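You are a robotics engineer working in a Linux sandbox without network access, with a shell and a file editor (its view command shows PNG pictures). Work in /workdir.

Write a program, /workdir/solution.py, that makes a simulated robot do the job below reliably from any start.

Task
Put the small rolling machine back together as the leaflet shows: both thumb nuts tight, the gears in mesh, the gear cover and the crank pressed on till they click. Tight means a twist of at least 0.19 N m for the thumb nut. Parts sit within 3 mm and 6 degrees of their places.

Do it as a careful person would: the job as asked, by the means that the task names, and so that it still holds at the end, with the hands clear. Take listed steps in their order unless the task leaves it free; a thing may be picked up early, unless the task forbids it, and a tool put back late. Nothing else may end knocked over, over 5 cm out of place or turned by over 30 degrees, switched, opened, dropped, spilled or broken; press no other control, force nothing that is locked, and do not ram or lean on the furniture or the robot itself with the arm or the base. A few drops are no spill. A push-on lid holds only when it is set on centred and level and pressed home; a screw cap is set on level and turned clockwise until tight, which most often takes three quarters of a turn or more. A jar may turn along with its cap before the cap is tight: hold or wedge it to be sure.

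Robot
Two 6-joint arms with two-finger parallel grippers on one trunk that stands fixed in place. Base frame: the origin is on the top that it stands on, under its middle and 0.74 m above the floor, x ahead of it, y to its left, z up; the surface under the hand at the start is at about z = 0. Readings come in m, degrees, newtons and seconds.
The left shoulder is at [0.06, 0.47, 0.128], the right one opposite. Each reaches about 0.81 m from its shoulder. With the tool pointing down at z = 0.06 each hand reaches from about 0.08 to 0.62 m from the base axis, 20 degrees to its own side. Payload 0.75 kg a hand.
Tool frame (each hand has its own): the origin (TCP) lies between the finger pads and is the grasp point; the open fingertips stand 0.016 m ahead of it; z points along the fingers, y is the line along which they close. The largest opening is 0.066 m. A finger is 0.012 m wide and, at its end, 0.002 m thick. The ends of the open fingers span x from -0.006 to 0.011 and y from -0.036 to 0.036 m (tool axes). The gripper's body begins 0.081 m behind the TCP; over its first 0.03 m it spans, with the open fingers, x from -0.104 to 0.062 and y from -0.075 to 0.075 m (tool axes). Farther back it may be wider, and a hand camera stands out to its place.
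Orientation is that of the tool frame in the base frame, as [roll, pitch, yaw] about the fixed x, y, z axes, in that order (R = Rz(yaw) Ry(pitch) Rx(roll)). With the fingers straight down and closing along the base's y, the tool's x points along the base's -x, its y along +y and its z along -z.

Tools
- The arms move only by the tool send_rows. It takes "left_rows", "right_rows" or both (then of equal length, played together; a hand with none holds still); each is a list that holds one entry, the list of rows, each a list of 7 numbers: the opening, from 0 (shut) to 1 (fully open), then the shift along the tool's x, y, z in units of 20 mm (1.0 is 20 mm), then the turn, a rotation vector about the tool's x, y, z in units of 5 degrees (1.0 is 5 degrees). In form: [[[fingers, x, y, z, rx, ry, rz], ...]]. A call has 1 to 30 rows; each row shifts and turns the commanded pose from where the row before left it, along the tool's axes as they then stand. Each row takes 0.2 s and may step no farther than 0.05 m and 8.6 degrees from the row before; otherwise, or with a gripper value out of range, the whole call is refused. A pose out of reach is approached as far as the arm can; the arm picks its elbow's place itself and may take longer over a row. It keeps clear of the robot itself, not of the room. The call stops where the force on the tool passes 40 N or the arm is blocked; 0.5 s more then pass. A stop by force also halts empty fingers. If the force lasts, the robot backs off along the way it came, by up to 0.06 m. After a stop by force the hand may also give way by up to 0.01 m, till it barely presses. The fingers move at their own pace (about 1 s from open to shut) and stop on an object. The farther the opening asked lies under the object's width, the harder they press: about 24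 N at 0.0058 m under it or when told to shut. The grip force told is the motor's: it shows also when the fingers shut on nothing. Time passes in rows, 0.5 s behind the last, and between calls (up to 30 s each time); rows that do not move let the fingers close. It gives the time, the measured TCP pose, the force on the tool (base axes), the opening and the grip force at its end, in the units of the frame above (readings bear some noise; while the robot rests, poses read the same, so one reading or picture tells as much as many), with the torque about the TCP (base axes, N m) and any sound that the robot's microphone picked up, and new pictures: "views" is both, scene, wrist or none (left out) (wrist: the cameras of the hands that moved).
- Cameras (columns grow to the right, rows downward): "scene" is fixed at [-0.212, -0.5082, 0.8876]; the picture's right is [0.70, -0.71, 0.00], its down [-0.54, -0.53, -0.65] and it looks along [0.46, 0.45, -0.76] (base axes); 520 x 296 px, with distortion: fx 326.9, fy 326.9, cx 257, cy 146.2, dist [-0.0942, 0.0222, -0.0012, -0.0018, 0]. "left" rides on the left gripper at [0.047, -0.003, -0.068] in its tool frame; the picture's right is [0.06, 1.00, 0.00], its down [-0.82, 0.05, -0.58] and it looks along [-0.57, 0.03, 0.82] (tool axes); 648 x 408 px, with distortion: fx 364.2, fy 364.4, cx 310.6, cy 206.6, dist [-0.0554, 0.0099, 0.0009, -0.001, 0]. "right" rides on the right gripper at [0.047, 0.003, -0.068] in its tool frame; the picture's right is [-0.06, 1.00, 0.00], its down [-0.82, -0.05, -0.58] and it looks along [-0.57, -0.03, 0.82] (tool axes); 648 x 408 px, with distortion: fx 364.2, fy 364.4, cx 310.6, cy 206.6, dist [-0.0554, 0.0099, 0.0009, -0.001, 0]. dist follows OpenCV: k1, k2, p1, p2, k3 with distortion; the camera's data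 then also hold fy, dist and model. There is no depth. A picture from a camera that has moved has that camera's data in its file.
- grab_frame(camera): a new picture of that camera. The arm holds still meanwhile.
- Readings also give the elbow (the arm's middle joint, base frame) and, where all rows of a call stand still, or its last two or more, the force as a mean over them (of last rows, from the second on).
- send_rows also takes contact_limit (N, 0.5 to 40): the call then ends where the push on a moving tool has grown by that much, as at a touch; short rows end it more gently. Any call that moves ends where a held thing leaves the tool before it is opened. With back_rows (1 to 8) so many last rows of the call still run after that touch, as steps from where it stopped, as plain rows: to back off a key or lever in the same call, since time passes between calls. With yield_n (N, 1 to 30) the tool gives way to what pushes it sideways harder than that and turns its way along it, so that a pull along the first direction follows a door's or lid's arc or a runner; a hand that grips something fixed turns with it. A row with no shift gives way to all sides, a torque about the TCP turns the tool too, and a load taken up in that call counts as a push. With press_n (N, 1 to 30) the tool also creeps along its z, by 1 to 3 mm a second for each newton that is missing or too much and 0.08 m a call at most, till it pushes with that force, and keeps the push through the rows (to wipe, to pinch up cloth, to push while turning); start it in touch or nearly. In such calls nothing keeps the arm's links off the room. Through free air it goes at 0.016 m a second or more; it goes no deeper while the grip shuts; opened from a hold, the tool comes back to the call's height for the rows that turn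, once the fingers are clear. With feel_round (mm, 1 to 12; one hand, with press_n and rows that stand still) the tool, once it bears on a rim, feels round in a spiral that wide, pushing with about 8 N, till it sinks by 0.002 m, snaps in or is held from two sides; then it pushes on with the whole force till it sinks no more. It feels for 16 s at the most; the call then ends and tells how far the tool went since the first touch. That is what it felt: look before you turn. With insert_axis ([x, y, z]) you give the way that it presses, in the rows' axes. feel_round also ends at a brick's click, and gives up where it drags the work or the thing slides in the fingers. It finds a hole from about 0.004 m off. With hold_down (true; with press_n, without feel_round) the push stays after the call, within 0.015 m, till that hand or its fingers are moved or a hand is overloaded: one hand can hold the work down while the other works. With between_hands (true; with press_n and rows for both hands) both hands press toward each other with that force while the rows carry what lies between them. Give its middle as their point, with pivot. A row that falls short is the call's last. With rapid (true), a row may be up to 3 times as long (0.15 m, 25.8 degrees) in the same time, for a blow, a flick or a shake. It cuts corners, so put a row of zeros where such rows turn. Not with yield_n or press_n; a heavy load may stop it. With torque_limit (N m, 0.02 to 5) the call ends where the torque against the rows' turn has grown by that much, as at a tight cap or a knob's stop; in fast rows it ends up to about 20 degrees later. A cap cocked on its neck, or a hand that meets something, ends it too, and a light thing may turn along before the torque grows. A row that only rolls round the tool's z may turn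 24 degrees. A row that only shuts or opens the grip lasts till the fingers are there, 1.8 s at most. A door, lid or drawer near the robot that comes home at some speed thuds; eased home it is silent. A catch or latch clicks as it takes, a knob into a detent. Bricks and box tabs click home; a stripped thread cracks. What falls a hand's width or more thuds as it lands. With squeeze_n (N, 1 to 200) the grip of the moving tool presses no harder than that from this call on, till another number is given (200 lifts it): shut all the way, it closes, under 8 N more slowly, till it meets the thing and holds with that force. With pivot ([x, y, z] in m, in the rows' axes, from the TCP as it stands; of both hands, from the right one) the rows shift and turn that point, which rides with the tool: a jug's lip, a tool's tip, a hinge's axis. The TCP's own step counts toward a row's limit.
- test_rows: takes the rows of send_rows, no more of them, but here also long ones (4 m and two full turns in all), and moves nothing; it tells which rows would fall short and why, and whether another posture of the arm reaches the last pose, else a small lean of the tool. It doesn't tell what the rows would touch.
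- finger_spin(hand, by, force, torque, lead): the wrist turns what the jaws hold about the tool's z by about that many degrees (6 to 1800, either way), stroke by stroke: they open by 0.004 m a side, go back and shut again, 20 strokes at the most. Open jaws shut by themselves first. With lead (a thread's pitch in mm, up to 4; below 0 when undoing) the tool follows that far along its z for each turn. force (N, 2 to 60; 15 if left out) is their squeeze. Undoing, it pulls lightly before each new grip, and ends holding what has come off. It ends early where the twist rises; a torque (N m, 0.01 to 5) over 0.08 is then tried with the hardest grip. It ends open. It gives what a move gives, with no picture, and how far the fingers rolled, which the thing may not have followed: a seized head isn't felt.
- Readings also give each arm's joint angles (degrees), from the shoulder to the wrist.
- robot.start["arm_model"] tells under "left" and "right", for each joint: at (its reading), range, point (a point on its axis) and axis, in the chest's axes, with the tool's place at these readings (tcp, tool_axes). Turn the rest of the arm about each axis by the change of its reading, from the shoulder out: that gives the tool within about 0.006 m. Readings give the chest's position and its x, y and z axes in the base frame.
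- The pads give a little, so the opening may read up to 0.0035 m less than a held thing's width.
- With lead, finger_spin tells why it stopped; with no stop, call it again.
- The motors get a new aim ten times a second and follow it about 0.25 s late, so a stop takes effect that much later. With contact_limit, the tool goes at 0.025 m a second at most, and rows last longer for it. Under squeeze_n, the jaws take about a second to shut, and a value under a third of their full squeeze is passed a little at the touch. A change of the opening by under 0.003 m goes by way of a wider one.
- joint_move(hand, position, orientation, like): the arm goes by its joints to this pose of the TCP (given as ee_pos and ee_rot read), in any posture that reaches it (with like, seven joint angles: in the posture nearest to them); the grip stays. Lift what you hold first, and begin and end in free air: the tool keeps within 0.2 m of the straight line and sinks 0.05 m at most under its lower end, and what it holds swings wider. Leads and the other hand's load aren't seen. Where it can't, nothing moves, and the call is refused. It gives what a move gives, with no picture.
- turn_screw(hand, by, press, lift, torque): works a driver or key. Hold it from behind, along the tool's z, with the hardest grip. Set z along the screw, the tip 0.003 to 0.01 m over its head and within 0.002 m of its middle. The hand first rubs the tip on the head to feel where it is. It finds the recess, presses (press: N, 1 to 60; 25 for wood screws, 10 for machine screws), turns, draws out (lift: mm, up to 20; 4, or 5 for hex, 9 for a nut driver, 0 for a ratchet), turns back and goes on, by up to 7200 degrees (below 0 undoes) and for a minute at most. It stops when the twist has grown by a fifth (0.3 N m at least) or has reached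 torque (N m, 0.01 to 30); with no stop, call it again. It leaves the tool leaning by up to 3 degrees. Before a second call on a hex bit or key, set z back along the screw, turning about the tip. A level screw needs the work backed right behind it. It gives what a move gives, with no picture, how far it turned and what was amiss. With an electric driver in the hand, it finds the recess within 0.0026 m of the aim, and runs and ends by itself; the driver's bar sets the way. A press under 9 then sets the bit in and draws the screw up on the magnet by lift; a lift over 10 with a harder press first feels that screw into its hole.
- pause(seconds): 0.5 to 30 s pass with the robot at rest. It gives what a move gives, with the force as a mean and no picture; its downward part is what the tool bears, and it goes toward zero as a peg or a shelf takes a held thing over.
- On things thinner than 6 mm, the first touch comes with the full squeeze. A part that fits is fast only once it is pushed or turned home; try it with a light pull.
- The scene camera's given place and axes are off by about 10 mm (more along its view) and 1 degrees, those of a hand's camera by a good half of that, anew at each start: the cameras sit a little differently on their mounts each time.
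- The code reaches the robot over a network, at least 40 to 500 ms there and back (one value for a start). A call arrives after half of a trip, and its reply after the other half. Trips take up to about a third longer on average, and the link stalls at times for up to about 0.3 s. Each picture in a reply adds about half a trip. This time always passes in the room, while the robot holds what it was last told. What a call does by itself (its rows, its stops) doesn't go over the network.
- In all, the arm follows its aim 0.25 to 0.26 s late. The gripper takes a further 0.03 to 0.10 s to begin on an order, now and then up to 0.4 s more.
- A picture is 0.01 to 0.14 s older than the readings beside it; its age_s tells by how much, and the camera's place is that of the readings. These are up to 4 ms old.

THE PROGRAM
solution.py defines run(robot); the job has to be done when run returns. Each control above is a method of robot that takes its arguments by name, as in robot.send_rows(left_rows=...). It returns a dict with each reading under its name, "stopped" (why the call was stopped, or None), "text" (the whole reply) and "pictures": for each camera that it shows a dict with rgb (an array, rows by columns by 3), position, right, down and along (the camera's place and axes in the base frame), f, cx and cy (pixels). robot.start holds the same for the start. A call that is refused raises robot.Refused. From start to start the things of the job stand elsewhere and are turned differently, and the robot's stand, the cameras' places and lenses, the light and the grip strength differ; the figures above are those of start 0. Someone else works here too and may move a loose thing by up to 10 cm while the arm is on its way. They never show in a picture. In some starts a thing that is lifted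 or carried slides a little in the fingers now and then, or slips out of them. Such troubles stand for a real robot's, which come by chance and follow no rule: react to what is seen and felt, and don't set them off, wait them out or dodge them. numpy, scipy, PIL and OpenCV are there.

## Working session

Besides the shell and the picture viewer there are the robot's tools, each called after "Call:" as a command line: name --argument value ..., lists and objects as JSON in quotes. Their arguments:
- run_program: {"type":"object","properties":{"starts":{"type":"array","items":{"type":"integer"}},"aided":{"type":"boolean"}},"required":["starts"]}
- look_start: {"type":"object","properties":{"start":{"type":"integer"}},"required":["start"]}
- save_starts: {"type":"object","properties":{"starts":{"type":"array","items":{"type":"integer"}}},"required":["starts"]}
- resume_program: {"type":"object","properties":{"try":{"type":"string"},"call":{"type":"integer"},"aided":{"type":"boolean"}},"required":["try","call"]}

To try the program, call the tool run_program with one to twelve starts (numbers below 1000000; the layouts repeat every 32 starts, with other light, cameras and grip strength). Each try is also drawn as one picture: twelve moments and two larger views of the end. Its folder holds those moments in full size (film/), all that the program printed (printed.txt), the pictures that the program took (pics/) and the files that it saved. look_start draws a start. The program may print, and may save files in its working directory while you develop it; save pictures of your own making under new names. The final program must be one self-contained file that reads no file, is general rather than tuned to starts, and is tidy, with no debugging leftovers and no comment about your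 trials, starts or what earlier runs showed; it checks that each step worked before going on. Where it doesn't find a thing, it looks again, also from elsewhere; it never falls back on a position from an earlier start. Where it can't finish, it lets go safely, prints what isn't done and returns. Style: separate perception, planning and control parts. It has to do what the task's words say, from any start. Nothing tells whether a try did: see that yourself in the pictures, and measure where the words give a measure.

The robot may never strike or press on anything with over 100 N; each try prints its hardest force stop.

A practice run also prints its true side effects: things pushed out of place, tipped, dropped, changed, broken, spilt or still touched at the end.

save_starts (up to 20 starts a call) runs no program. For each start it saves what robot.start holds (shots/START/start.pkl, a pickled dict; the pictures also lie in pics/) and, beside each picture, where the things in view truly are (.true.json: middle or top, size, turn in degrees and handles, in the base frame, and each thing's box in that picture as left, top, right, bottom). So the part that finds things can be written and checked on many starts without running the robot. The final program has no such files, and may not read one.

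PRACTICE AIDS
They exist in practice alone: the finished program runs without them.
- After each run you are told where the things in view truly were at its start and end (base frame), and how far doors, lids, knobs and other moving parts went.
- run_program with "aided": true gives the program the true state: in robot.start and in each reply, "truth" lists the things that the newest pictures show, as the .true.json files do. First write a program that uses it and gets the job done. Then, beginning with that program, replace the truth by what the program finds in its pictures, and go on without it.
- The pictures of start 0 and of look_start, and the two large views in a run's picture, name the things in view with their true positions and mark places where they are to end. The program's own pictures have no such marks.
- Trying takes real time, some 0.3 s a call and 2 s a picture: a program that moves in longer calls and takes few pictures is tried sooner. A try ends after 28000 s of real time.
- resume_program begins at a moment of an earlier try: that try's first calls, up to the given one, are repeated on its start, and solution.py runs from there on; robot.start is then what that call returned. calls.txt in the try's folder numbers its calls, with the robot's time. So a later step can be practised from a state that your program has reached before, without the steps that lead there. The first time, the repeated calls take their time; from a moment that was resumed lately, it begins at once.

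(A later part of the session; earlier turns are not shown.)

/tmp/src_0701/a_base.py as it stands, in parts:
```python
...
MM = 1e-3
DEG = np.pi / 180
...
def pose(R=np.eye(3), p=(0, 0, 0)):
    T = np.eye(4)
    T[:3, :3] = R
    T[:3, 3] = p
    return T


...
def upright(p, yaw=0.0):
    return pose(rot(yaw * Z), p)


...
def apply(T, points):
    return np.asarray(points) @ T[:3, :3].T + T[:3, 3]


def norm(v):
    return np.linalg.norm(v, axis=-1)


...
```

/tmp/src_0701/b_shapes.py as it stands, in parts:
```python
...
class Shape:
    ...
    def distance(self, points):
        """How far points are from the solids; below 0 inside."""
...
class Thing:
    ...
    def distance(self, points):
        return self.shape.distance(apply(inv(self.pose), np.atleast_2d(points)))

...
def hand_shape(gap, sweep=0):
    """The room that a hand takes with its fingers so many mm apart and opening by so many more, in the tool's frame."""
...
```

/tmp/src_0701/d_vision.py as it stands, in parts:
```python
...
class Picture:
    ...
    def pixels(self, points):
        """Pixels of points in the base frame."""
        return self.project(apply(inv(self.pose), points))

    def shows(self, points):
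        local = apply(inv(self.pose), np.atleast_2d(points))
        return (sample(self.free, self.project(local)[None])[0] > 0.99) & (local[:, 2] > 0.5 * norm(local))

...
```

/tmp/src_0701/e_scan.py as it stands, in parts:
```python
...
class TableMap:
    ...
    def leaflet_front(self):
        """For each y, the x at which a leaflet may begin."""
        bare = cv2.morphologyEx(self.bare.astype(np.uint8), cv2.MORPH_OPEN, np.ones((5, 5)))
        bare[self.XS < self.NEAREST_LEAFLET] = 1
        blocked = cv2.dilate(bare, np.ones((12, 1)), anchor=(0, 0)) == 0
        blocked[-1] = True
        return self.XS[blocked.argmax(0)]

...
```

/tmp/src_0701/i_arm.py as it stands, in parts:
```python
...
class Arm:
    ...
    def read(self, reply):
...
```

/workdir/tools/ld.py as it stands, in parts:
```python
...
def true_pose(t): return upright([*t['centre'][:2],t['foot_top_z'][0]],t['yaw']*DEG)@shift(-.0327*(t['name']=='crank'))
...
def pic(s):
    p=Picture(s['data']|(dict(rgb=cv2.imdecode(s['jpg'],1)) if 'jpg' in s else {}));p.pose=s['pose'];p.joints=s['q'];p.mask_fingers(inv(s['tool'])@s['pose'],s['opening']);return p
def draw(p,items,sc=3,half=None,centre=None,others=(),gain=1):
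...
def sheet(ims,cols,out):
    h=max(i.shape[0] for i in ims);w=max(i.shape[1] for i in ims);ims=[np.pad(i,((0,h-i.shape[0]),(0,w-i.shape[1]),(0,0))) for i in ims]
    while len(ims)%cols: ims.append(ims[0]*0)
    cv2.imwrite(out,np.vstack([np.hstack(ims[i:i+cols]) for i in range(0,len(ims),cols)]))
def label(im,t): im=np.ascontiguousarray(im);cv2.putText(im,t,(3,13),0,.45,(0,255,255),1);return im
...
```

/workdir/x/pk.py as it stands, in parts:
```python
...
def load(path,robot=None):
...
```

```bash
cd /workdir && cat > /tmp/a.py <<'E'
exec(open('/workdir/tools/ld.py').read())
S=pickle.load(open('runs/055_start66/shots.pkl','rb'))
G=[s for s in S if 833<=s['n']<=1030]
c=np.array([.252,-.169,.015])
ims=[]
for s in G:
    p=pic(s);tr=[(np.round(t['centre'],3),t.get('tilt')) for t in s['truth'] if t['name']=='brass gear']
    print(s['i'],s['n'],s['side'],s['pose'][:3,3].round(3),p.shows(c),p.pixels(c).round(),tr)
    if len(ims)<20:
        im=p.rgb[:,:,::-1].copy()
        if p.shows(c)[0]: cv2.circle(im,tuple(p.pixels(c).astype(int)),35,(0,0,255),2)
        ims.append(label(cv2.resize(im,None,fx=.6,fy=.6,interpolation=cv2.INTER_AREA),'%d n%d'%(s['i'],s['n'])))
sheet(ims,4,'v/a.png')
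E
python /tmp/a.py | cut -c1-200 | head -50
```

```text
148 835 left [0.27 0.43 0.35] [False] [-387.   18.] [(array([ 0.25, -0.17,  0.01]), 90), (array([0.2 , 0.11, 0.15]), 0)]
149 837 right [ 0.25 -0.12  0.14] [False] [486. -80.] [(array([ 0.25, -0.17,  0.01]), 90), (array([0.2 , 0.11, 0.15]), 0)]
150 840 right [ 0.27 -0.14  0.35] [ True] [387. 109.] [(array([ 0.25, -0.17,  0.01]), 90), (array([0.2 , 0.11, 0.15]), 0)]
151 842 right [ 0.4  -0.08  0.19] [False] [770.  79.] [(array([ 0.25, -0.17,  0.01]), 90), (array([0.2 , 0.11, 0.15]), 0)]
152 845 right [ 0.47 -0.14  0.16] [False] [-26. 265.] [(array([ 0.25, -0.17,  0.01]), 90), (array([0.2 , 0.11, 0.15]), 0)]
153 847 right [ 0.32 -0.02  0.16] [False] [-202. -415.] [(array([ 0.25, -0.17,  0.01]), 90), (array([0.2 , 0.11, 0.15]), 0)]
154 849 right [ 0.36 -0.06  0.19] [False] [  487. -1425.] [(array([ 0.25, -0.17,  0.01]), 90), (array([0.2 , 0.11, 0.15]), 0)]
155 851 right [ 0.35 -0.09  0.17] [False] [  759. -3827.] [(array([ 0.25, -0.17,  0.01]), 90), (array([0.2 , 0.11, 0.15]), 0)]
156 853 right [ 0.3  -0.    0.18] [False] [ -165. -1206.] [(array([ 0.25, -0.17,  0.01]), 90), (array([0.2 , 0.11, 0.15]), 0)]
157 855 right [ 0.17 -0.04  0.35] [False] [154. 223.] [(array([ 0.25, -0.17,  0.01]), 90), (array([0.2 , 0.11, 0.15]), 0)]
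158 857 right [ 0.43 -0.11  0.23] [False] [718. 125.] [(array([ 0.25, -0.17,  0.01]), 90), (array([0.2 , 0.11, 0.15]), 0)]
159 859 right [ 0.46 -0.19  0.17] [False] [ 450. -621.] [(array([ 0.25, -0.17,  0.01]), 90), (array([0.2 , 0.11, 0.15]), 0)]
160 861 right [ 0.35 -0.07  0.17] [False] [ 1106. -1298.] [(array([ 0.25, -0.17,  0.01]), 90), (array([0.2 , 0.11, 0.15]), 0)]
161 863 right [ 0.29 -0.22  0.35] [ True] [382. 129.] [(array([ 0.25, -0.17,  0.01]), 90), (array([0.2 , 0.11, 0.15]), 0)]
162 866 left [0.4  0.05 0.19] [False] [244. 499.] [(array([ 0.25, -0.17,  0.01]), 90), (array([0.2 , 0.11, 0.15]), 0)]
163 868 left [0.31 0.03 0.16] [False] [-313.  508.] [(array([ 0.25, -0.17,  0.01]), 90), (array([0.2 , 0.11, 0.15]), 0)]
164 870 left [0.36 0.12 0.16] [False] [-105.  165.] [(array([ 0.25, -0.17,  0.01]), 90), (array([0.2 , 0.11, 0.15]), 0)]
165 873 right [ 0.39 -0.07  0.19] [False] [799.  40.] [(array([ 0.25, -0.17,  0.01]), 90), (array([0.2 , 0.11, 0.15]), 0)]
166 876 right [ 0.48 -0.14  0.16] [False] [-45. 268.] [(array([ 0.25, -0.17,  0.01]), 90), (array([0.2 , 0.11, 0.15]), 0)]
167 878 right [ 0.32 -0.01  0.16] [False] [-253. -421.] [(array([ 0.25, -0.17,  0.01]), 90), (array([0.2 , 0.11, 0.15]), 0)]
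168 881 right [ 0.45 -0.15  0.22] [False] [664.  56.] [(array([ 0.25, -0.17,  0.01]), 90), (array([0.2 , 0.11, 0.15]), 0)]
169 883 right [ 0.49 -0.14  0.25] [False] [511. 246.] [(array([ 0.25, -0.17,  0.01]), 90), (array([0.2 , 0.11, 0.15]), 0)]
170 885 right [ 0.37 -0.14  0.24] [False] [ 491. -390.] [(array([ 0.25, -0.17,  0.01]), 90), (array([0.2 , 0.11, 0.15]), 0)]
171 888 right [ 0.4  -0.18  0.11] [False] [11656. -6510.] [(array([ 0.25, -0.17,  0.01]), 90), (array([0.2 , 0.11, 0.15]), 0)]
172 891 right [ 0.49 -0.12  0.2 ] [ True] [ 76. 179.] [(array([ 0.25, -0.17,  0.01]), 90), (array([0.2 , 0.11, 0.15]), 0)]
173 894 right [ 0.46 -0.08  0.26] [ True] [464. 284.] [(array([ 0.25, -0.17,  0.01]), 90), (array([0.2 , 0.11, 0.15]), 0)]
174 896 right [ 0.45 -0.18  0.24] [False] [ 183. -234.] [(array([ 0.25, -0.17,  0.01]), 90), (array([0.2 , 0.11, 0.15]), 0)]
175 898 left [0.26 0.43 0.35] [False] [-399.   16.] [(array([ 0.25, -0.17,  0.01]), 90), (array([0.2 , 0.11, 0.15]), 0)]
176 900 right [ 0.45 -0.18  0.24] [False] [ 182. -233.] [(array([ 0.25, -0.17,  0.01]), 90), (array([0.2 , 0.11, 0.15]), 0)]
177 902 right [ 0.4  -0.08  0.2 ] [False] [753.  71.] [(array([ 0.25, -0.17,  0.01]), 90), (array([0.2 , 0.11, 0.15]), 0)]
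178 905 right [ 0.48 -0.15  0.17] [False] [ -9. 259.] [(array([ 0.25, -0.17,  0.01]), 90), (array([0.2 , 0.11, 0.15]), 0)]
179 907 right [ 0.33 -0.02  0.17] [False] [-171. -409.] [(array([ 0.25, -0.17,  0.01]), 90), (array([0.2 , 0.11, 0.15]), 0)]
180 910 left [0.37 0.07 0.19] [False] [-86. 184.] [(array([ 0.25, -0.17,  0.01]), 90), (array([0.2 , 0.11, 0.15]), 0)]
181 912 left [0.32 0.01 0.17] [False] [-586.   24.] [(array([ 0.25, -0.17,  0.01]), 90), (array([0.2 , 0.11, 0.15]), 0)]
182 914 left [0.36 0.11 0.17] [False] [-93. 146.] [(array([ 0.25, -0.17,  0.01]), 90), (array([0.2 , 0.11, 0.15]), 0)]
183 917 right [ 0.4  -0.05  0.2 ] [False] [813.  26.] [(array([ 0.25, -0.17,  0.01]), 90), (array([0.2 , 0.11, 0.15]), 0)]
184 919 right [ 0.36 -0.12  0.16] [False] [  850. -2308.] [(array([ 0.25, -0.17,  0.01]), 90), (array([0.2 , 0.11, 0.15]), 0)]
185 921 right [ 0.31 -0.03  0.17] [False] [  740. -1173.] [(array([ 0.25, -0.17,  0.01]), 90), (array([0.2 , 0.11, 0.15]), 0)]
186 923 right [ 0.38 -0.14  0.35] [False] [469. 183.] [(array([ 0.25, -0.17,  0.01]), 90), (array([0.2 , 0.11, 0.15]), 0)]
187 927 right [ 0.49 -0.12  0.17] [False] [-30. 208.] [(array([ 0.25, -0.17,  0.01]), 90), (array([0.2 , 0.11, 0.15]), 0)]
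188 930 right [ 0.46 -0.18  0.07] [False] [2286. -676.] [(array([ 0.25, -0.17,  0.01]), 90), (array([0.2 , 0.11, 0.15]), 0)]
189 940 right [ 0.51 -0.12  0.18] [False] [ -4. 197.] [(array([ 0.25, -0.17,  0.01]), 90), (array([0.2 , 0.11, 0.15]), 0)]
190 943 right [ 0.42 -0.01  0.22] [ True] [473. 382.] [(array([ 0.25, -0.17,  0.01]), 90), (array([0.2 , 0.11, 0.15]), 0)]
191 946 right [ 0.51 -0.14  0.22] [ True] [ 28. 198.] [(array([ 0.25, -0.17,  0.01]), 90), (array([0.2 , 0.11, 0.15]), 0)]
192 948 left [0.26 0.43 0.35] [False] [-386.   20.] [(array([ 0.25, -0.17,  0.01]), 90), (array([0.2 , 0.11, 0.15]), 0)]
193 950 right [ 0.51 -0.14  0.22] [ True] [ 28. 197.] [(array([ 0.25, -0.17,  0.01]), 90), (array([0.2 , 0.11, 0.15]), 0)]
194 953 right [ 0.4  -0.08  0.2 ] [False] [766.  78.] [(array([ 0.25, -0.17,  0.01]), 90), (array([0.2 , 0.11, 0.15]), 0)]
195 956 right [ 0.47 -0.14  0.17] [False] [-13. 276.] [(array([ 0.25, -0.17,  0.01]), 90), (array([0.2 , 0.11, 0.15]), 0)]
196 958 right [ 0.33 -0.01  0.17] [False] [-190. -422.] [(array([ 0.25, -0.17,  0.01]), 90), (array([0.2 , 0.11, 0.15]), 0)]
197 960 right [ 0.32 -0.08  0.2 ] [False] [ 326. -228.] [(array([ 0.25, -0.17,  0.01]), 90), (array([0.2 , 0.11, 0.15]), 0)]
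```

View /workdir/v/a.png

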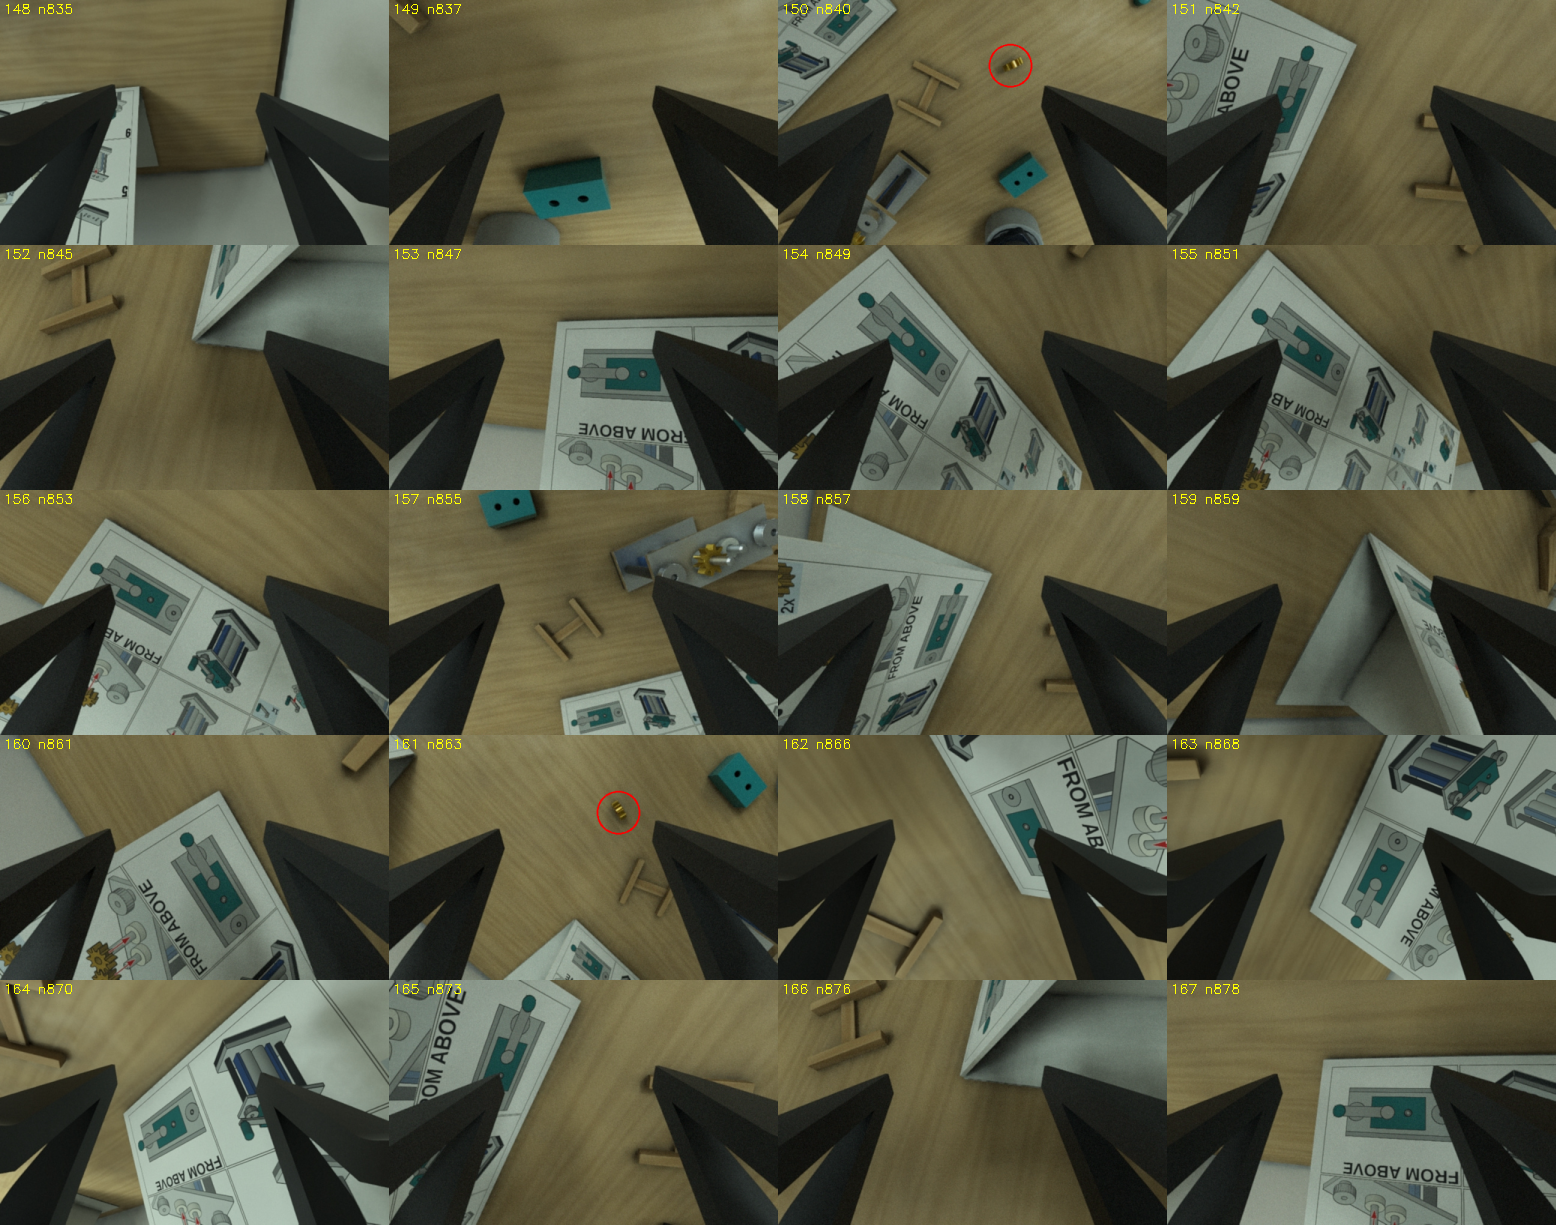

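```bash
cd /workdir && cat > /tmp/a.py <<'E'
exec(open('/workdir/tools/ld.py').read())
S=pickle.load(open('runs/055_start66/shots.pkl','rb'))
G=[s for s in S if 833<=s['n']]
tr=[t for t in G[0]['truth'] if t['name']=='brass gear'][0];print(tr)
c=np.array(tr['centre']);ims=[]
for s in G:
    p=pic(s)
    if p.shows(c)[0]:
        d=norm(p.pose[:3,3]-c);h=.04*364/d
        ims.append(label(cv2.resize(draw(p,[],6,h,p.pixels(c)),(300,300),interpolation=cv2.INTER_AREA),'%d %.2f'%(s['i'],d)))
C=pickle.load(open('v/fell.pkl','rb'))
print([(i,t['name'][:9],t['tilt']) for i,(d,t,g) in enumerate(C)])
for i,(d,t,g) in enumerate(C):
    if t['name']=='brass gear':
        for s in g[:3]:
            p=pic(s);c=np.array(t['centre']);dd=norm(p.pose[:3,3]-c);h=.04*364/dd
            ims.append(label(cv2.resize(draw(p,[],6,h,p.pixels(c)),(300,300),interpolation=cv2.INTER_AREA),'c%d %.2f'%(i,dd)))
sheet(ims[:24],6,'v/a.png')
for s in S:
    if 1010<=s['n']<=1024: print(s['n'],s['side'],s['tool'][:3,3],s['tool'][:3,2],s['q']/DEG)
print([t for t in S[-1]['truth'] if 'leaflet' in t['name']])
E
python /tmp/a.py | cut -c1-1500; sed -n 1016,1020p runs/055_start66/calls.txt | cut -c1-300
```

```text
{'name': 'brass gear', 'centre': [0.252, -0.169, 0.015], 'size': [0.03, 0.029, 0.01], 'yaw': -100.0, 'tilt': 90, 'foot_top_z': [-0.006, 0.036]}
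[(0, 'blue wipe', 0), (1, 'blue wipe', 100), (2, 'blue wipe', 90), (3, 'blue wipe', 90), (4, 'blue wipe', 90), (5, 'blue wipe', 90), (6, 'blue wipe', 90), (7, 'blue wipe', 0), (8, 'blue wipe', 90), (9, 'brass gea', 0), (10, 'brass gea', 0), (11, 'brass gea', 180), (12, 'brass gea', 0), (13, 'brass gea', 0), (14, 'brass gea', 180), (15, 'brass gea', 0), (16, 'brass gea', 0), (17, 'brass gea', 0), (18, 'brass gea', 14), (19, 'crank', 90), (20, 'crank', 69), (21, 'crank', 90), (22, 'crank', 0), (23, 'gear cove', 154), (24, 'gear cove', 0), (25, 'gear cove', 180), (26, 'gear cove', 180), (27, 'gear cove', 178), (28, 'long roll', 90), (29, 'long roll', 97), (30, 'long roll', 0), (31, 'long roll', 90), (32, 'nylon bus', 90), (33, 'nylon bus', 0), (34, 'nylon bus', 0), (35, 'nylon bus', 0), (36, 'nylon bus', 0), (37, 'nylon bus', 180), (38, 'nylon bus', 0), (39, 'nylon bus', 0), (40, 'nylon bus', 0), (41, 'nylon bus', 0), (42, 'short rol', 88), (43, 'short rol', 90), (44, 'short rol', 90), (45, 'side plat', 14), (46, 'side plat', 0), (47, 'side plat', 180), (48, 'side plat', 30), (49, 'side plat', 0), (50, 'spacer tu', 0), (51, 'spacer tu', 0), (52, 'spacer tu', 90), (53, 'spacer tu', 0), (54, 'spacer tu', 0), (55, 'spacer tu', 0), (56, 'spacer tu', 0), (57, 'spacer tu', 0), (58, 'thumb nut', 0), (59, 'thumb nut', 0), (60, 'thumb nut', 90), (61, 'thumb nut', 0), (62, 'thumb nut', 90), (63, 'thumb nut', 0), (64, 'thumb nut', 49), (65, 'thumb nut', 180), (66, 'thumb nut', 0), (67, 'th
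1011 left [0.38 0.07 0.1 ] [ 0.27  0.55 -0.79] [ 63.88  51.67  40.66 -36.   108.27   0.94]
1013 left [0.39 0.16 0.11] [ 0.13 -0.23 -0.96] [42.64 13.62 98.    2.12 53.5  -8.37]
1016 right [ 0.4  -0.03  0.11] [ 0.26 -0.2  -0.94] [ 58.71  47.77  40.07 -17.29  93.75 -62.07]
1022 right [ 0.46 -0.1   0.09] [-0.32  0.74 -0.59] [24.65 39.49 73.37 58.1  74.4  84.23]
1024 right [ 0.37 -0.01  0.1 ] [ 0.39 -0.32 -0.86] [ 65.78  50.29  40.51 -27.63  96.71   4.12]
[{'name': 'rolling machine leaflet', 'centre': [0.526, 0.135, 0.133], 'size': [0.42, 0.193, 0.265], 'yaw': -89.0, 'tilt': 0, 'foot_top_z': [0.0, 0.265]}]
1016 2042.1 s send_rows
1017 2048.9 s send_rows
1018 2050.1 s send_rows
1019 2051.4 s send_rows
1020 2054.4 s send_rows
```

View /workdir/v/a.png

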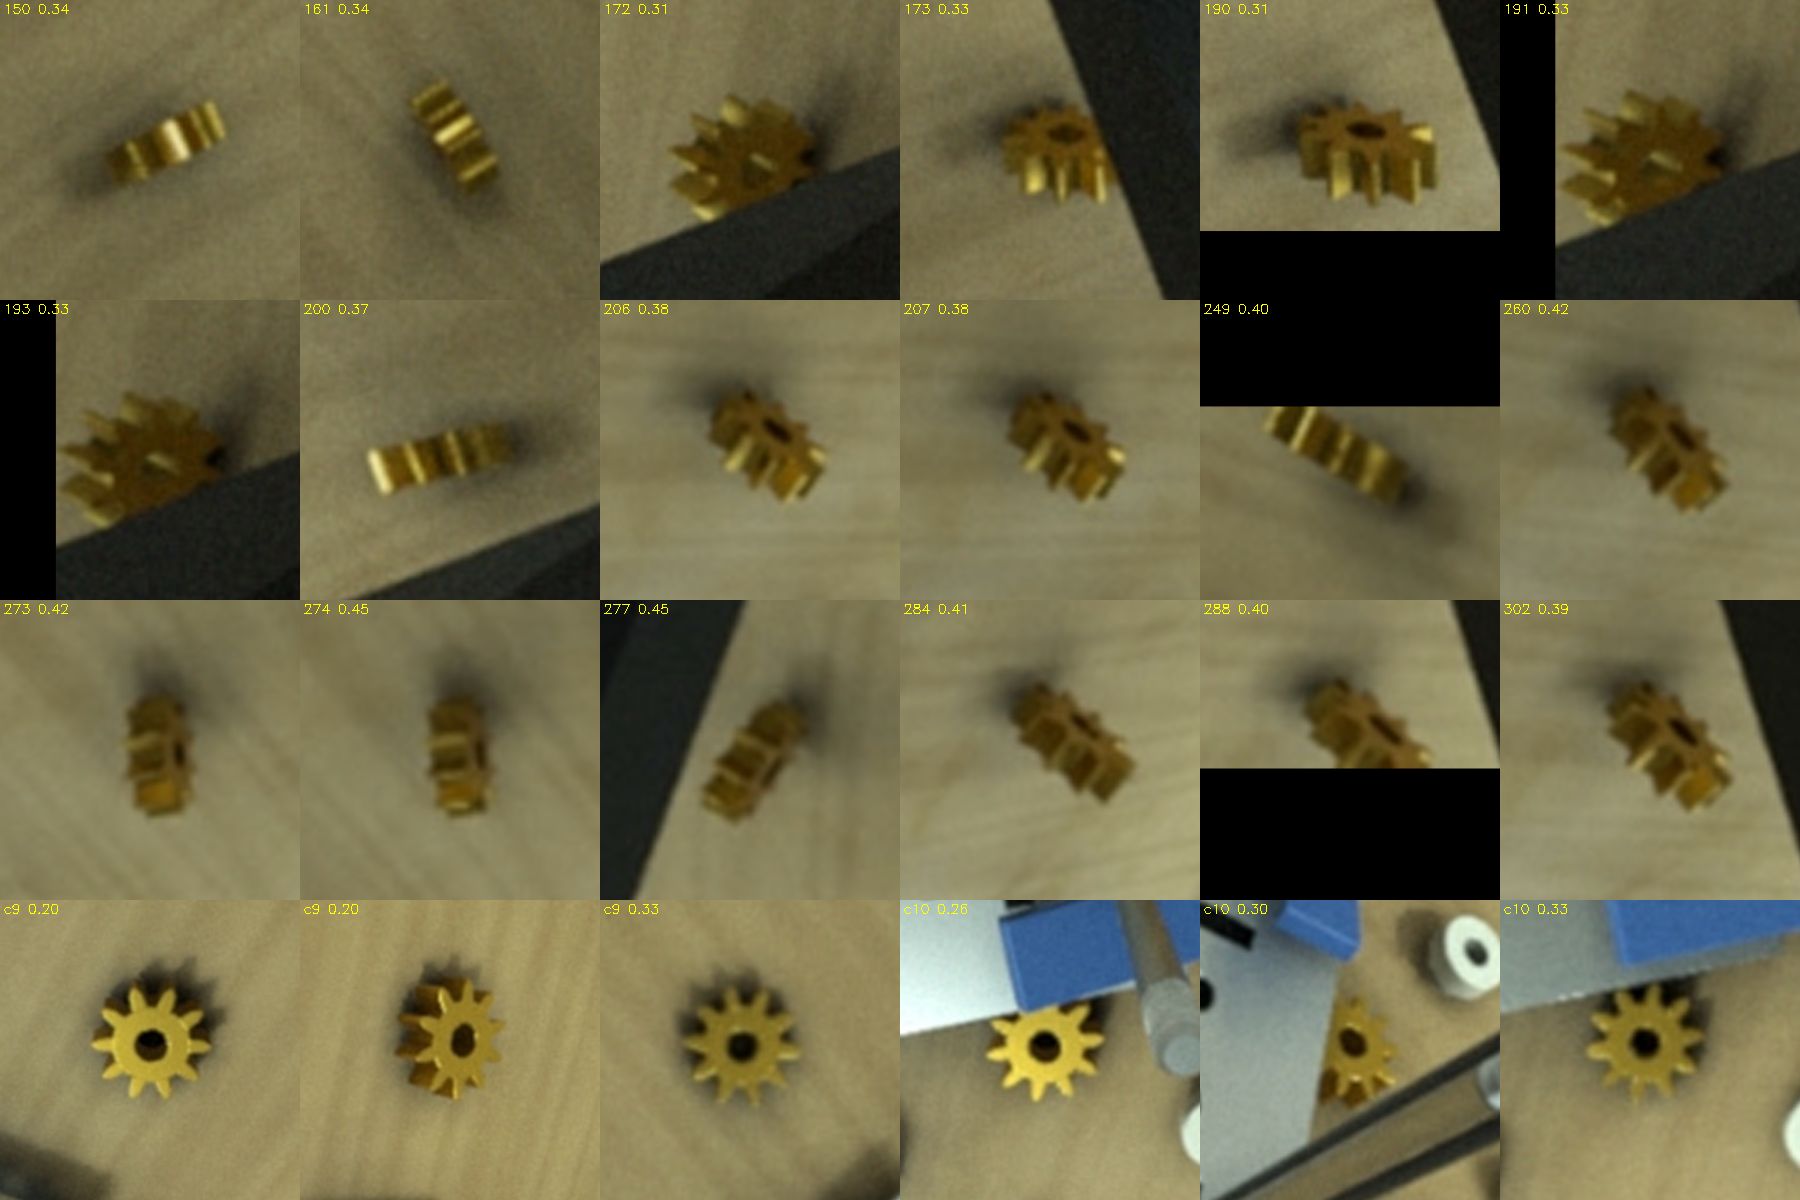

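```bash
cd /workdir && cat src/g_plan.py
```

```text
# ---------------------------------------------------------------------------
# Planning: free room, routes and views
# ---------------------------------------------------------------------------

DOWN = np.diag([-1.0, 1.0, -1.0])


def tool_frame(p, yaw, tilt=0.0):
    """A tool with level closing line; a tilt above 0 makes its camera look down more steeply."""
    return pose(rot(yaw * Z) @ DOWN @ rot(tilt * Y), p)


class Space:
    """The room that is free for an arm with a given hand and load."""

    FAR = 0.025

    def __init__(self, chain, points, wall, floor, hand, load):
        self.chain, self.hand, self.load = chain, hand, load
        self.points, self.wall, self.floor = points, wall, floor
        self.tree = cKDTree(points)

    def with_hand(self, hand):
        """The same room for a bare hand of another shape."""
        space = copy.copy(self)
        space.hand, space.load = hand, None
        return space

    def body_gap(self, q):
        """The robot keeps its hand off its own body by the joints' readings, not by where the hand truly is."""
        T, gap = self.chain.forward(q), np.inf
        for body, foot in ((MAST, 0 * Z), (TURRET, self.chain.shoulder * [1, 1, 0])):
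            if norm((T[:3, 3] - foot)[:2]) < 0.21 + body.bounds[1, 1]:
                gap = min(gap, self.hand.distance(apply(inv(T), body.skin + foot)).min(),
                          body.distance(apply(T, self.hand.corners) - foot).min())
        return gap

    def hand_gap(self, T):
        """The least distance of the hand and its load from the things."""
        gap = self.FAR
        for shape, place in [(self.hand, T)] + ([(self.load.shape, T @ self.load.pose)] if self.load else []):
            low, high = shape.bounds + [[-self.FAR], [self.FAR]]
            offsets = self.points - apply(place, (low + high) / 2)
            local = offsets[np.einsum("nk,nk->n", offsets, offsets) < norm(high - low) ** 2 / 4] @ place[:3, :3]
            local = local[np.all(np.abs(local) < (high - low) / 2, 1)] + (low + high) / 2
            if len(local):
                gap = min(gap, shape.distance(local).min())
        return gap

    def line_gap(self, a, b):
        """The least distance of a line from the things."""
        return self.tree.query(np.linspace(a, b, int(norm(b - a) / 0.015) + 2), distance_upper_bound=0.08)[0].min()

    def gap(self, q, table=True):
        """The least distance of arm, hand and load from things, wall and table."""
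        T, axes, joints = self.chain.links(q + self.chain.slack(q))
        corners = apply(T, self.hand.corners)
        body = corners[self.hand.corners[:, 2] < -0.015]
        if self.load:
            corners = np.vstack([corners, apply(T @ self.load.pose, self.load.shape.corners)])
        shoulder, _, elbow, wrist = joints[:4]
        crook = shoulder + rot(-0.195 * axes[1]) @ (elbow - shoulder)
        gaps = [self.hand_gap(T), (corners if table else body)[:, 2].min() - self.floor,
                self.body_gap(q) - 5 * MM, self.wall - corners[:, 1].max(),
                self.wall - max(crook[1] + 0.005 + 0.045 * abs(axes[1, 1]), wrist[1] + 0.03)]
        for a, b, radius in ((shoulder, crook, 0.035), (crook, elbow, 0.035), (elbow, wrist, 0.035)):
            gaps.append(self.line_gap(a, b) - radius)
        return min(gaps)

    def sweep_is_free(self, a, b, margin, ends):
        """Whether a move by the joints keeps the margin; near the route's ends less will do."""
        n = int(travel(a, b) / 0.02) + 2
        for i in np.argsort(np.arange(1, n + 1) * 0.618 % 1):
            q = a + (b - a) * (i + 1) / n
            wanted = min([margin] + [gap - MM + 6 * margin * travel(q, end) for end, gap in ends])
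            if self.gap(q) < wanted:
                return False
        return True

    def is_free_above(self, q, rise):
        """Whether the hand can rise straight up by so much and stay about as clear of things as it is."""
        T, least = self.chain.true_pose(q), self.gap(q) - MM
        column = [self.chain.joints_for(shift(z=height) @ T) for height in np.linspace(rise, 0, 6, endpoint=False)]
        return all(joints is not None and self.gap(joints) > least for joints in column)

    def ways_out(self, q):
        """(cost, waypoints) of moves that lift the hand out from among the things."""
        T = self.chain.true_pose(q)
        inward = unit((self.chain.shoulder - T[:3, 3]) * [1, 1, 0])
        first = self.chain.joints_for(shift(z=0.03) @ T)
        ways = [(0.0, [q])]
        for rise, back in itertools.product((0.03, 0.08, 0.14, 0.22), (0.0, 0.06, -0.06)):
            top = self.chain.joints_for(pose(p=rise * Z + back * inward) @ T)
            if top is not None and np.abs(top - q).max() < 80 * DEG:
                ways.append((rise + abs(back), [q, top] if first is None or rise < 0.05 else [q, first, top]))
        return ways

    def route(self, start, goal, margin):
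        """Joint waypoints from start to goal: straight if that is free, else over or round the things."""
        ends = [(start, self.gap(start)), (goal, self.gap(goal))]
        known = {}

        def free(*path):
            for a, b in zip(path, path[1:]):
                key = (a.tobytes(), b.tobytes())
                if key not in known:
                    known[key] = self.sweep_is_free(a, b, margin, ends)
                if not known[key]:
                    return False
            return True

        outs, homes = self.ways_out(start), self.ways_out(goal)
        for (_, out), (_, home) in sorted(itertools.product(outs, homes), key=lambda p: p[0][0] + p[1][0])[:60]:
            if free(*out) and free(*home) and free(out[-1], home[-1]):
                return (out + home[::-1])[1:]
        trees = [[way for _, way in ways if free(*way)] for ways in (outs, homes)]
        rng = np.random.default_rng(0)
        for n in range(900):
            grown, other = trees[n % 2], trees[1 - n % 2]
            q = grown[rng.integers(len(grown))][-1] + rng.normal(size=6) * rng.choice([3, 8, 20]) * DEG
            q = np.clip(q + rng.uniform(0, 0.4) * (other[0][0] - q), Chain.LOW, Chain.HIGH)
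            way, back = (min(tree, key=lambda way: travel(way[-1], q)) for tree in (grown, other))
            if free(way[-1], q):
                grown.append(way + [q])
                if free(q, back[-1]):
                    path = (way + [q] + back[::-1])[::-1 if n % 2 else 1]
                    for i in range(len(path) - 2, 0, -1):
                        if free(path[i - 1], path[i + 1]):
                            del path[i]
                    return path[1:]
        return None


def travel(a, b):
    """About how far the hand's outermost points go between two sets of joints."""
    return np.abs(b - a) @ [0.45, 0.45, 0.4, 0.22, 0.22, 0.12]


def arm_points(chain, q):
    """An arm that stands still, as an obstacle for the other one."""
    T, _, (shoulder, _, elbow, wrist, *_) = chain.links(q + chain.slack(q))
    things = [Thing(ARM_HAND, T)]
    for a, b in ((shoulder, elbow), (elbow, wrist)):
        along = unit(b - a)
        across = unit(np.cross(along, [0.1, 0.2, 1.3]))
        things.append(Thing(ARM_LINK, pose(np.c_[across, np.cross(along, across), along], a)))
    return np.vstack([thing.skin for thing in things])


def strain(q):
    """A cost that grows as joints near their limits and the wrist twists."""
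    room = np.minimum(q - Chain.LOW, Chain.HIGH - q)
    return np.sum(np.maximum(0, 1 - room / (12 * DEG)) ** 2) + 0.15 * q[3] ** 2 + 0.05 * q[5] ** 2


def view_joints(chain, mount, target, distance, bearing, slant, roll):
    """Joints that show a target a little above the picture's middle, clear of the fingers.

    The camera stands at a slant off the vertical, on a bearing counted from that of the shoulder.
    """
    bearing += yaw_to(chain.shoulder - target)
    towards = -np.array([np.sin(slant) * np.cos(bearing), np.sin(slant) * np.sin(bearing), np.cos(slant)])
    eye = target - distance * towards
    right = unit(np.cross(rot((yaw_to(eye - chain.shoulder) + roll) * Z)[:, 0], towards))
    R = np.c_[right, np.cross(towards, right), towards] @ rot(-14 * DEG * X)
    return chain.joints_for(pose(R, eye) @ inv(mount))


def plan_view(space, screens, mount, target, distance, bearing, slant):
    """Joints for a view of a target past the screens, as near to the wished one as may be; None if there are none."""
    changes = itertools.product((0, 0.03, 0.06, 0.1, 0.16), (0, 0.4, -0.4, 1.2, -1.2, np.pi), (0, -0.25, 0.25, 0.5),
                                (0, 0.6, -0.6, 1.2, -1.2, 2, -2, 3))
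    best, least = None, np.inf
    for cost, (farther, aside, lower, roll) in sorted((np.abs(c) @ [8, 0.7, 2, 0.2], c) for c in changes):
        if cost > least:
            break
        q = view_joints(space.chain, mount, target, distance + farther, bearing + aside, slant + lower, roll)
        if q is None or cost + strain(q) > least or space.gap(q) < 18 * MM:
            continue
        eye = (space.chain.true_pose(q) @ mount)[:3, 3]
        if not any(thing.hides(target + 0.01 * np.array([X, Y, -X, -Y]), eye).any() for thing in screens):
            best, least = q, cost + strain(q)
    return best


class Coverage:
    """Chooses views that show what has not been looked at, the likeliest places first."""

    def __init__(self, cells, weights, arms):
        self.cells, self.weights = cells, weights / weights.sum()
        self.views = []
        targets = sheet_of(np.arange(-0.04, 0.62, 0.11), np.arange(-0.44, 0.6, 0.11)).reshape(-1, 3)
        angles = (0, 0, 0), (0, 0.55, 0), (np.pi, 0.4, 0), (1.6, 0.45, 0), (-1.6, 0.45, 0), (0, 0.1, 1.5), (0, 0.1, -1.5)
        for arm, target, view in itertools.product(arms, targets, angles):
            q = view_joints(arm.chain, arm.mount, target, 0.35 + 0.06 * view[1], *view)
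            if q is not None and strain(q) < 1:
                self.views.append((arm, q, self.shown(arm.preview(q))))

    def shown(self, picture):
        return picture.shows(self.cells) & (norm(self.cells - picture.pose[:3, 3]) < 0.45)

    def add(self, picture, things):
        shown = self.shown(picture)
        for thing in things:
            shown[shown] &= ~thing.hides(self.cells[shown], picture.pose[:3, 3])
        self.weights[shown] *= 0.2

    def next_view(self, active):
        """(gain, arm, joints) of the best view that is left, which is then spent."""
        gains = [self.weights[shown].sum() * (1 if arm is active else 0.5) / (1 + travel(arm.q, q))
                 for arm, q, shown in self.views]
        arm, q, shown = self.views.pop(np.argmax(gains))
        return self.weights[shown].sum(), arm, q
```

```bash
cd /workdir && cat > /tmp/a.py <<'E'
exec(open('/workdir/tools/ld.py').read())
S=pickle.load(open('runs/055_start66/shots.pkl','rb'))
job=load('runs/055_start66/state_820.gz')[0];b=job.bench;arm=job.crew.right
f=b.table.leaflet_front();Y_=b.table.YS
print([(round(y,3),round(x,3)) for y,x in zip(Y_,f) if -.13<y<-.03 ])
q0=[s for s in S if s['n']==1016][0]['q'];q1=[s for s in S if s['n']==1022][0]['q']
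L=upright([.526,.135,0],-89*DEG)
u,z=np.meshgrid(np.linspace(-.21,.21,140),np.linspace(0,.265,90))
front=apply(L,np.c_[u.ravel(),-.0965*(1-z.ravel()/.265),z.ravel()]);back=apply(L,np.c_[u.ravel(),.0965*(1-z.ravel()/.265),z.ravel()])
print(front[[0,139,-1]])
for t in np.linspace(0,1,11):
    q=q0+t*(q1-q0);H=Thing(hand_shape(66),arm.chain.true_pose(q))
    print('%.1f'%t,H.pose[:3,3]/MM,'true front %.0f back %.0f model %.0f'%(H.distance(front).min()/MM,H.distance(back).min()/MM,H.distance(b.clutter).min()/MM),front[H.distance(front).argmin()]/MM)
E
python /tmp/a.py | cut -c1-1500
```

```text
[(np.float64(-0.128), np.float64(0.636)), (np.float64(-0.124), np.float64(0.636)), (np.float64(-0.12), np.float64(0.624)), (np.float64(-0.116), np.float64(0.608)), (np.float64(-0.112), np.float64(0.592)), (np.float64(-0.108), np.float64(0.596)), (np.float64(-0.104), np.float64(0.596)), (np.float64(-0.1), np.float64(0.596)), (np.float64(-0.096), np.float64(0.596)), (np.float64(-0.092), np.float64(0.596)), (np.float64(-0.088), np.float64(0.568)), (np.float64(-0.084), np.float64(0.564)), (np.float64(-0.08), np.float64(0.564)), (np.float64(-0.076), np.float64(0.428)), (np.float64(-0.072), np.float64(0.428)), (np.float64(-0.068), np.float64(0.428)), (np.float64(-0.064), np.float64(0.428)), (np.float64(-0.06), np.float64(0.428)), (np.float64(-0.056), np.float64(0.428)), (np.float64(-0.052), np.float64(0.428)), (np.float64(-0.048), np.float64(0.428)), (np.float64(-0.044), np.float64(0.428)), (np.float64(-0.04), np.float64(0.428)), (np.float64(-0.036), np.float64(0.428)), (np.float64(-0.032), np.float64(0.428))]
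[[ 0.43  0.34  0.  ]
 [ 0.43 -0.08  0.  ]
 [ 0.53 -0.07  0.26]]
0.0 [398.91 -26.22 106.44] true front 28 back 93 model 32 [464.7  -18.68  89.33]
0.1 [401.83 -36.04  90.38] true front 18 back 80 model 21 [462.85 -36.85  83.37]
0.2 [403.58 -45.01  77.66] true front 6 back 75 model 12 [486.49 -24.35 148.88]
0.3 [404.96 -52.99  68.4 ] true front -5 back 60 model 2 [483.97 -66.7  139.94]
0.4 [406.77 -59.98  62.58] true front -20 back 29 model -13 [493.87 -12.13 169.72]
0.5 [409.8  -66.18  60.07] true front -21 back 11 model -14 [491.51 -63.55 160.79]
0.6 [414.75 -71.96  60.63] true front -12 back 7 model -14 [489.55 -75.67 154.83]
0.7 [422.19 -77.84  63.91] true front -8 back 32 model -1 [486.3  -75.72 145.9 ]
0.8 [432.5  -84.5   69.48] true front -11 back 39 model -11 [476.44 -69.85 119.1 ]
0.9 [445.89 -92.66  76.82] true front 0 back 39 model 0 [478.71 -75.86 125.06]
1.0 [ 462.29 -103.12   85.37] true front 25 back 53 model 24 [464.62 -76.1   86.35]
```

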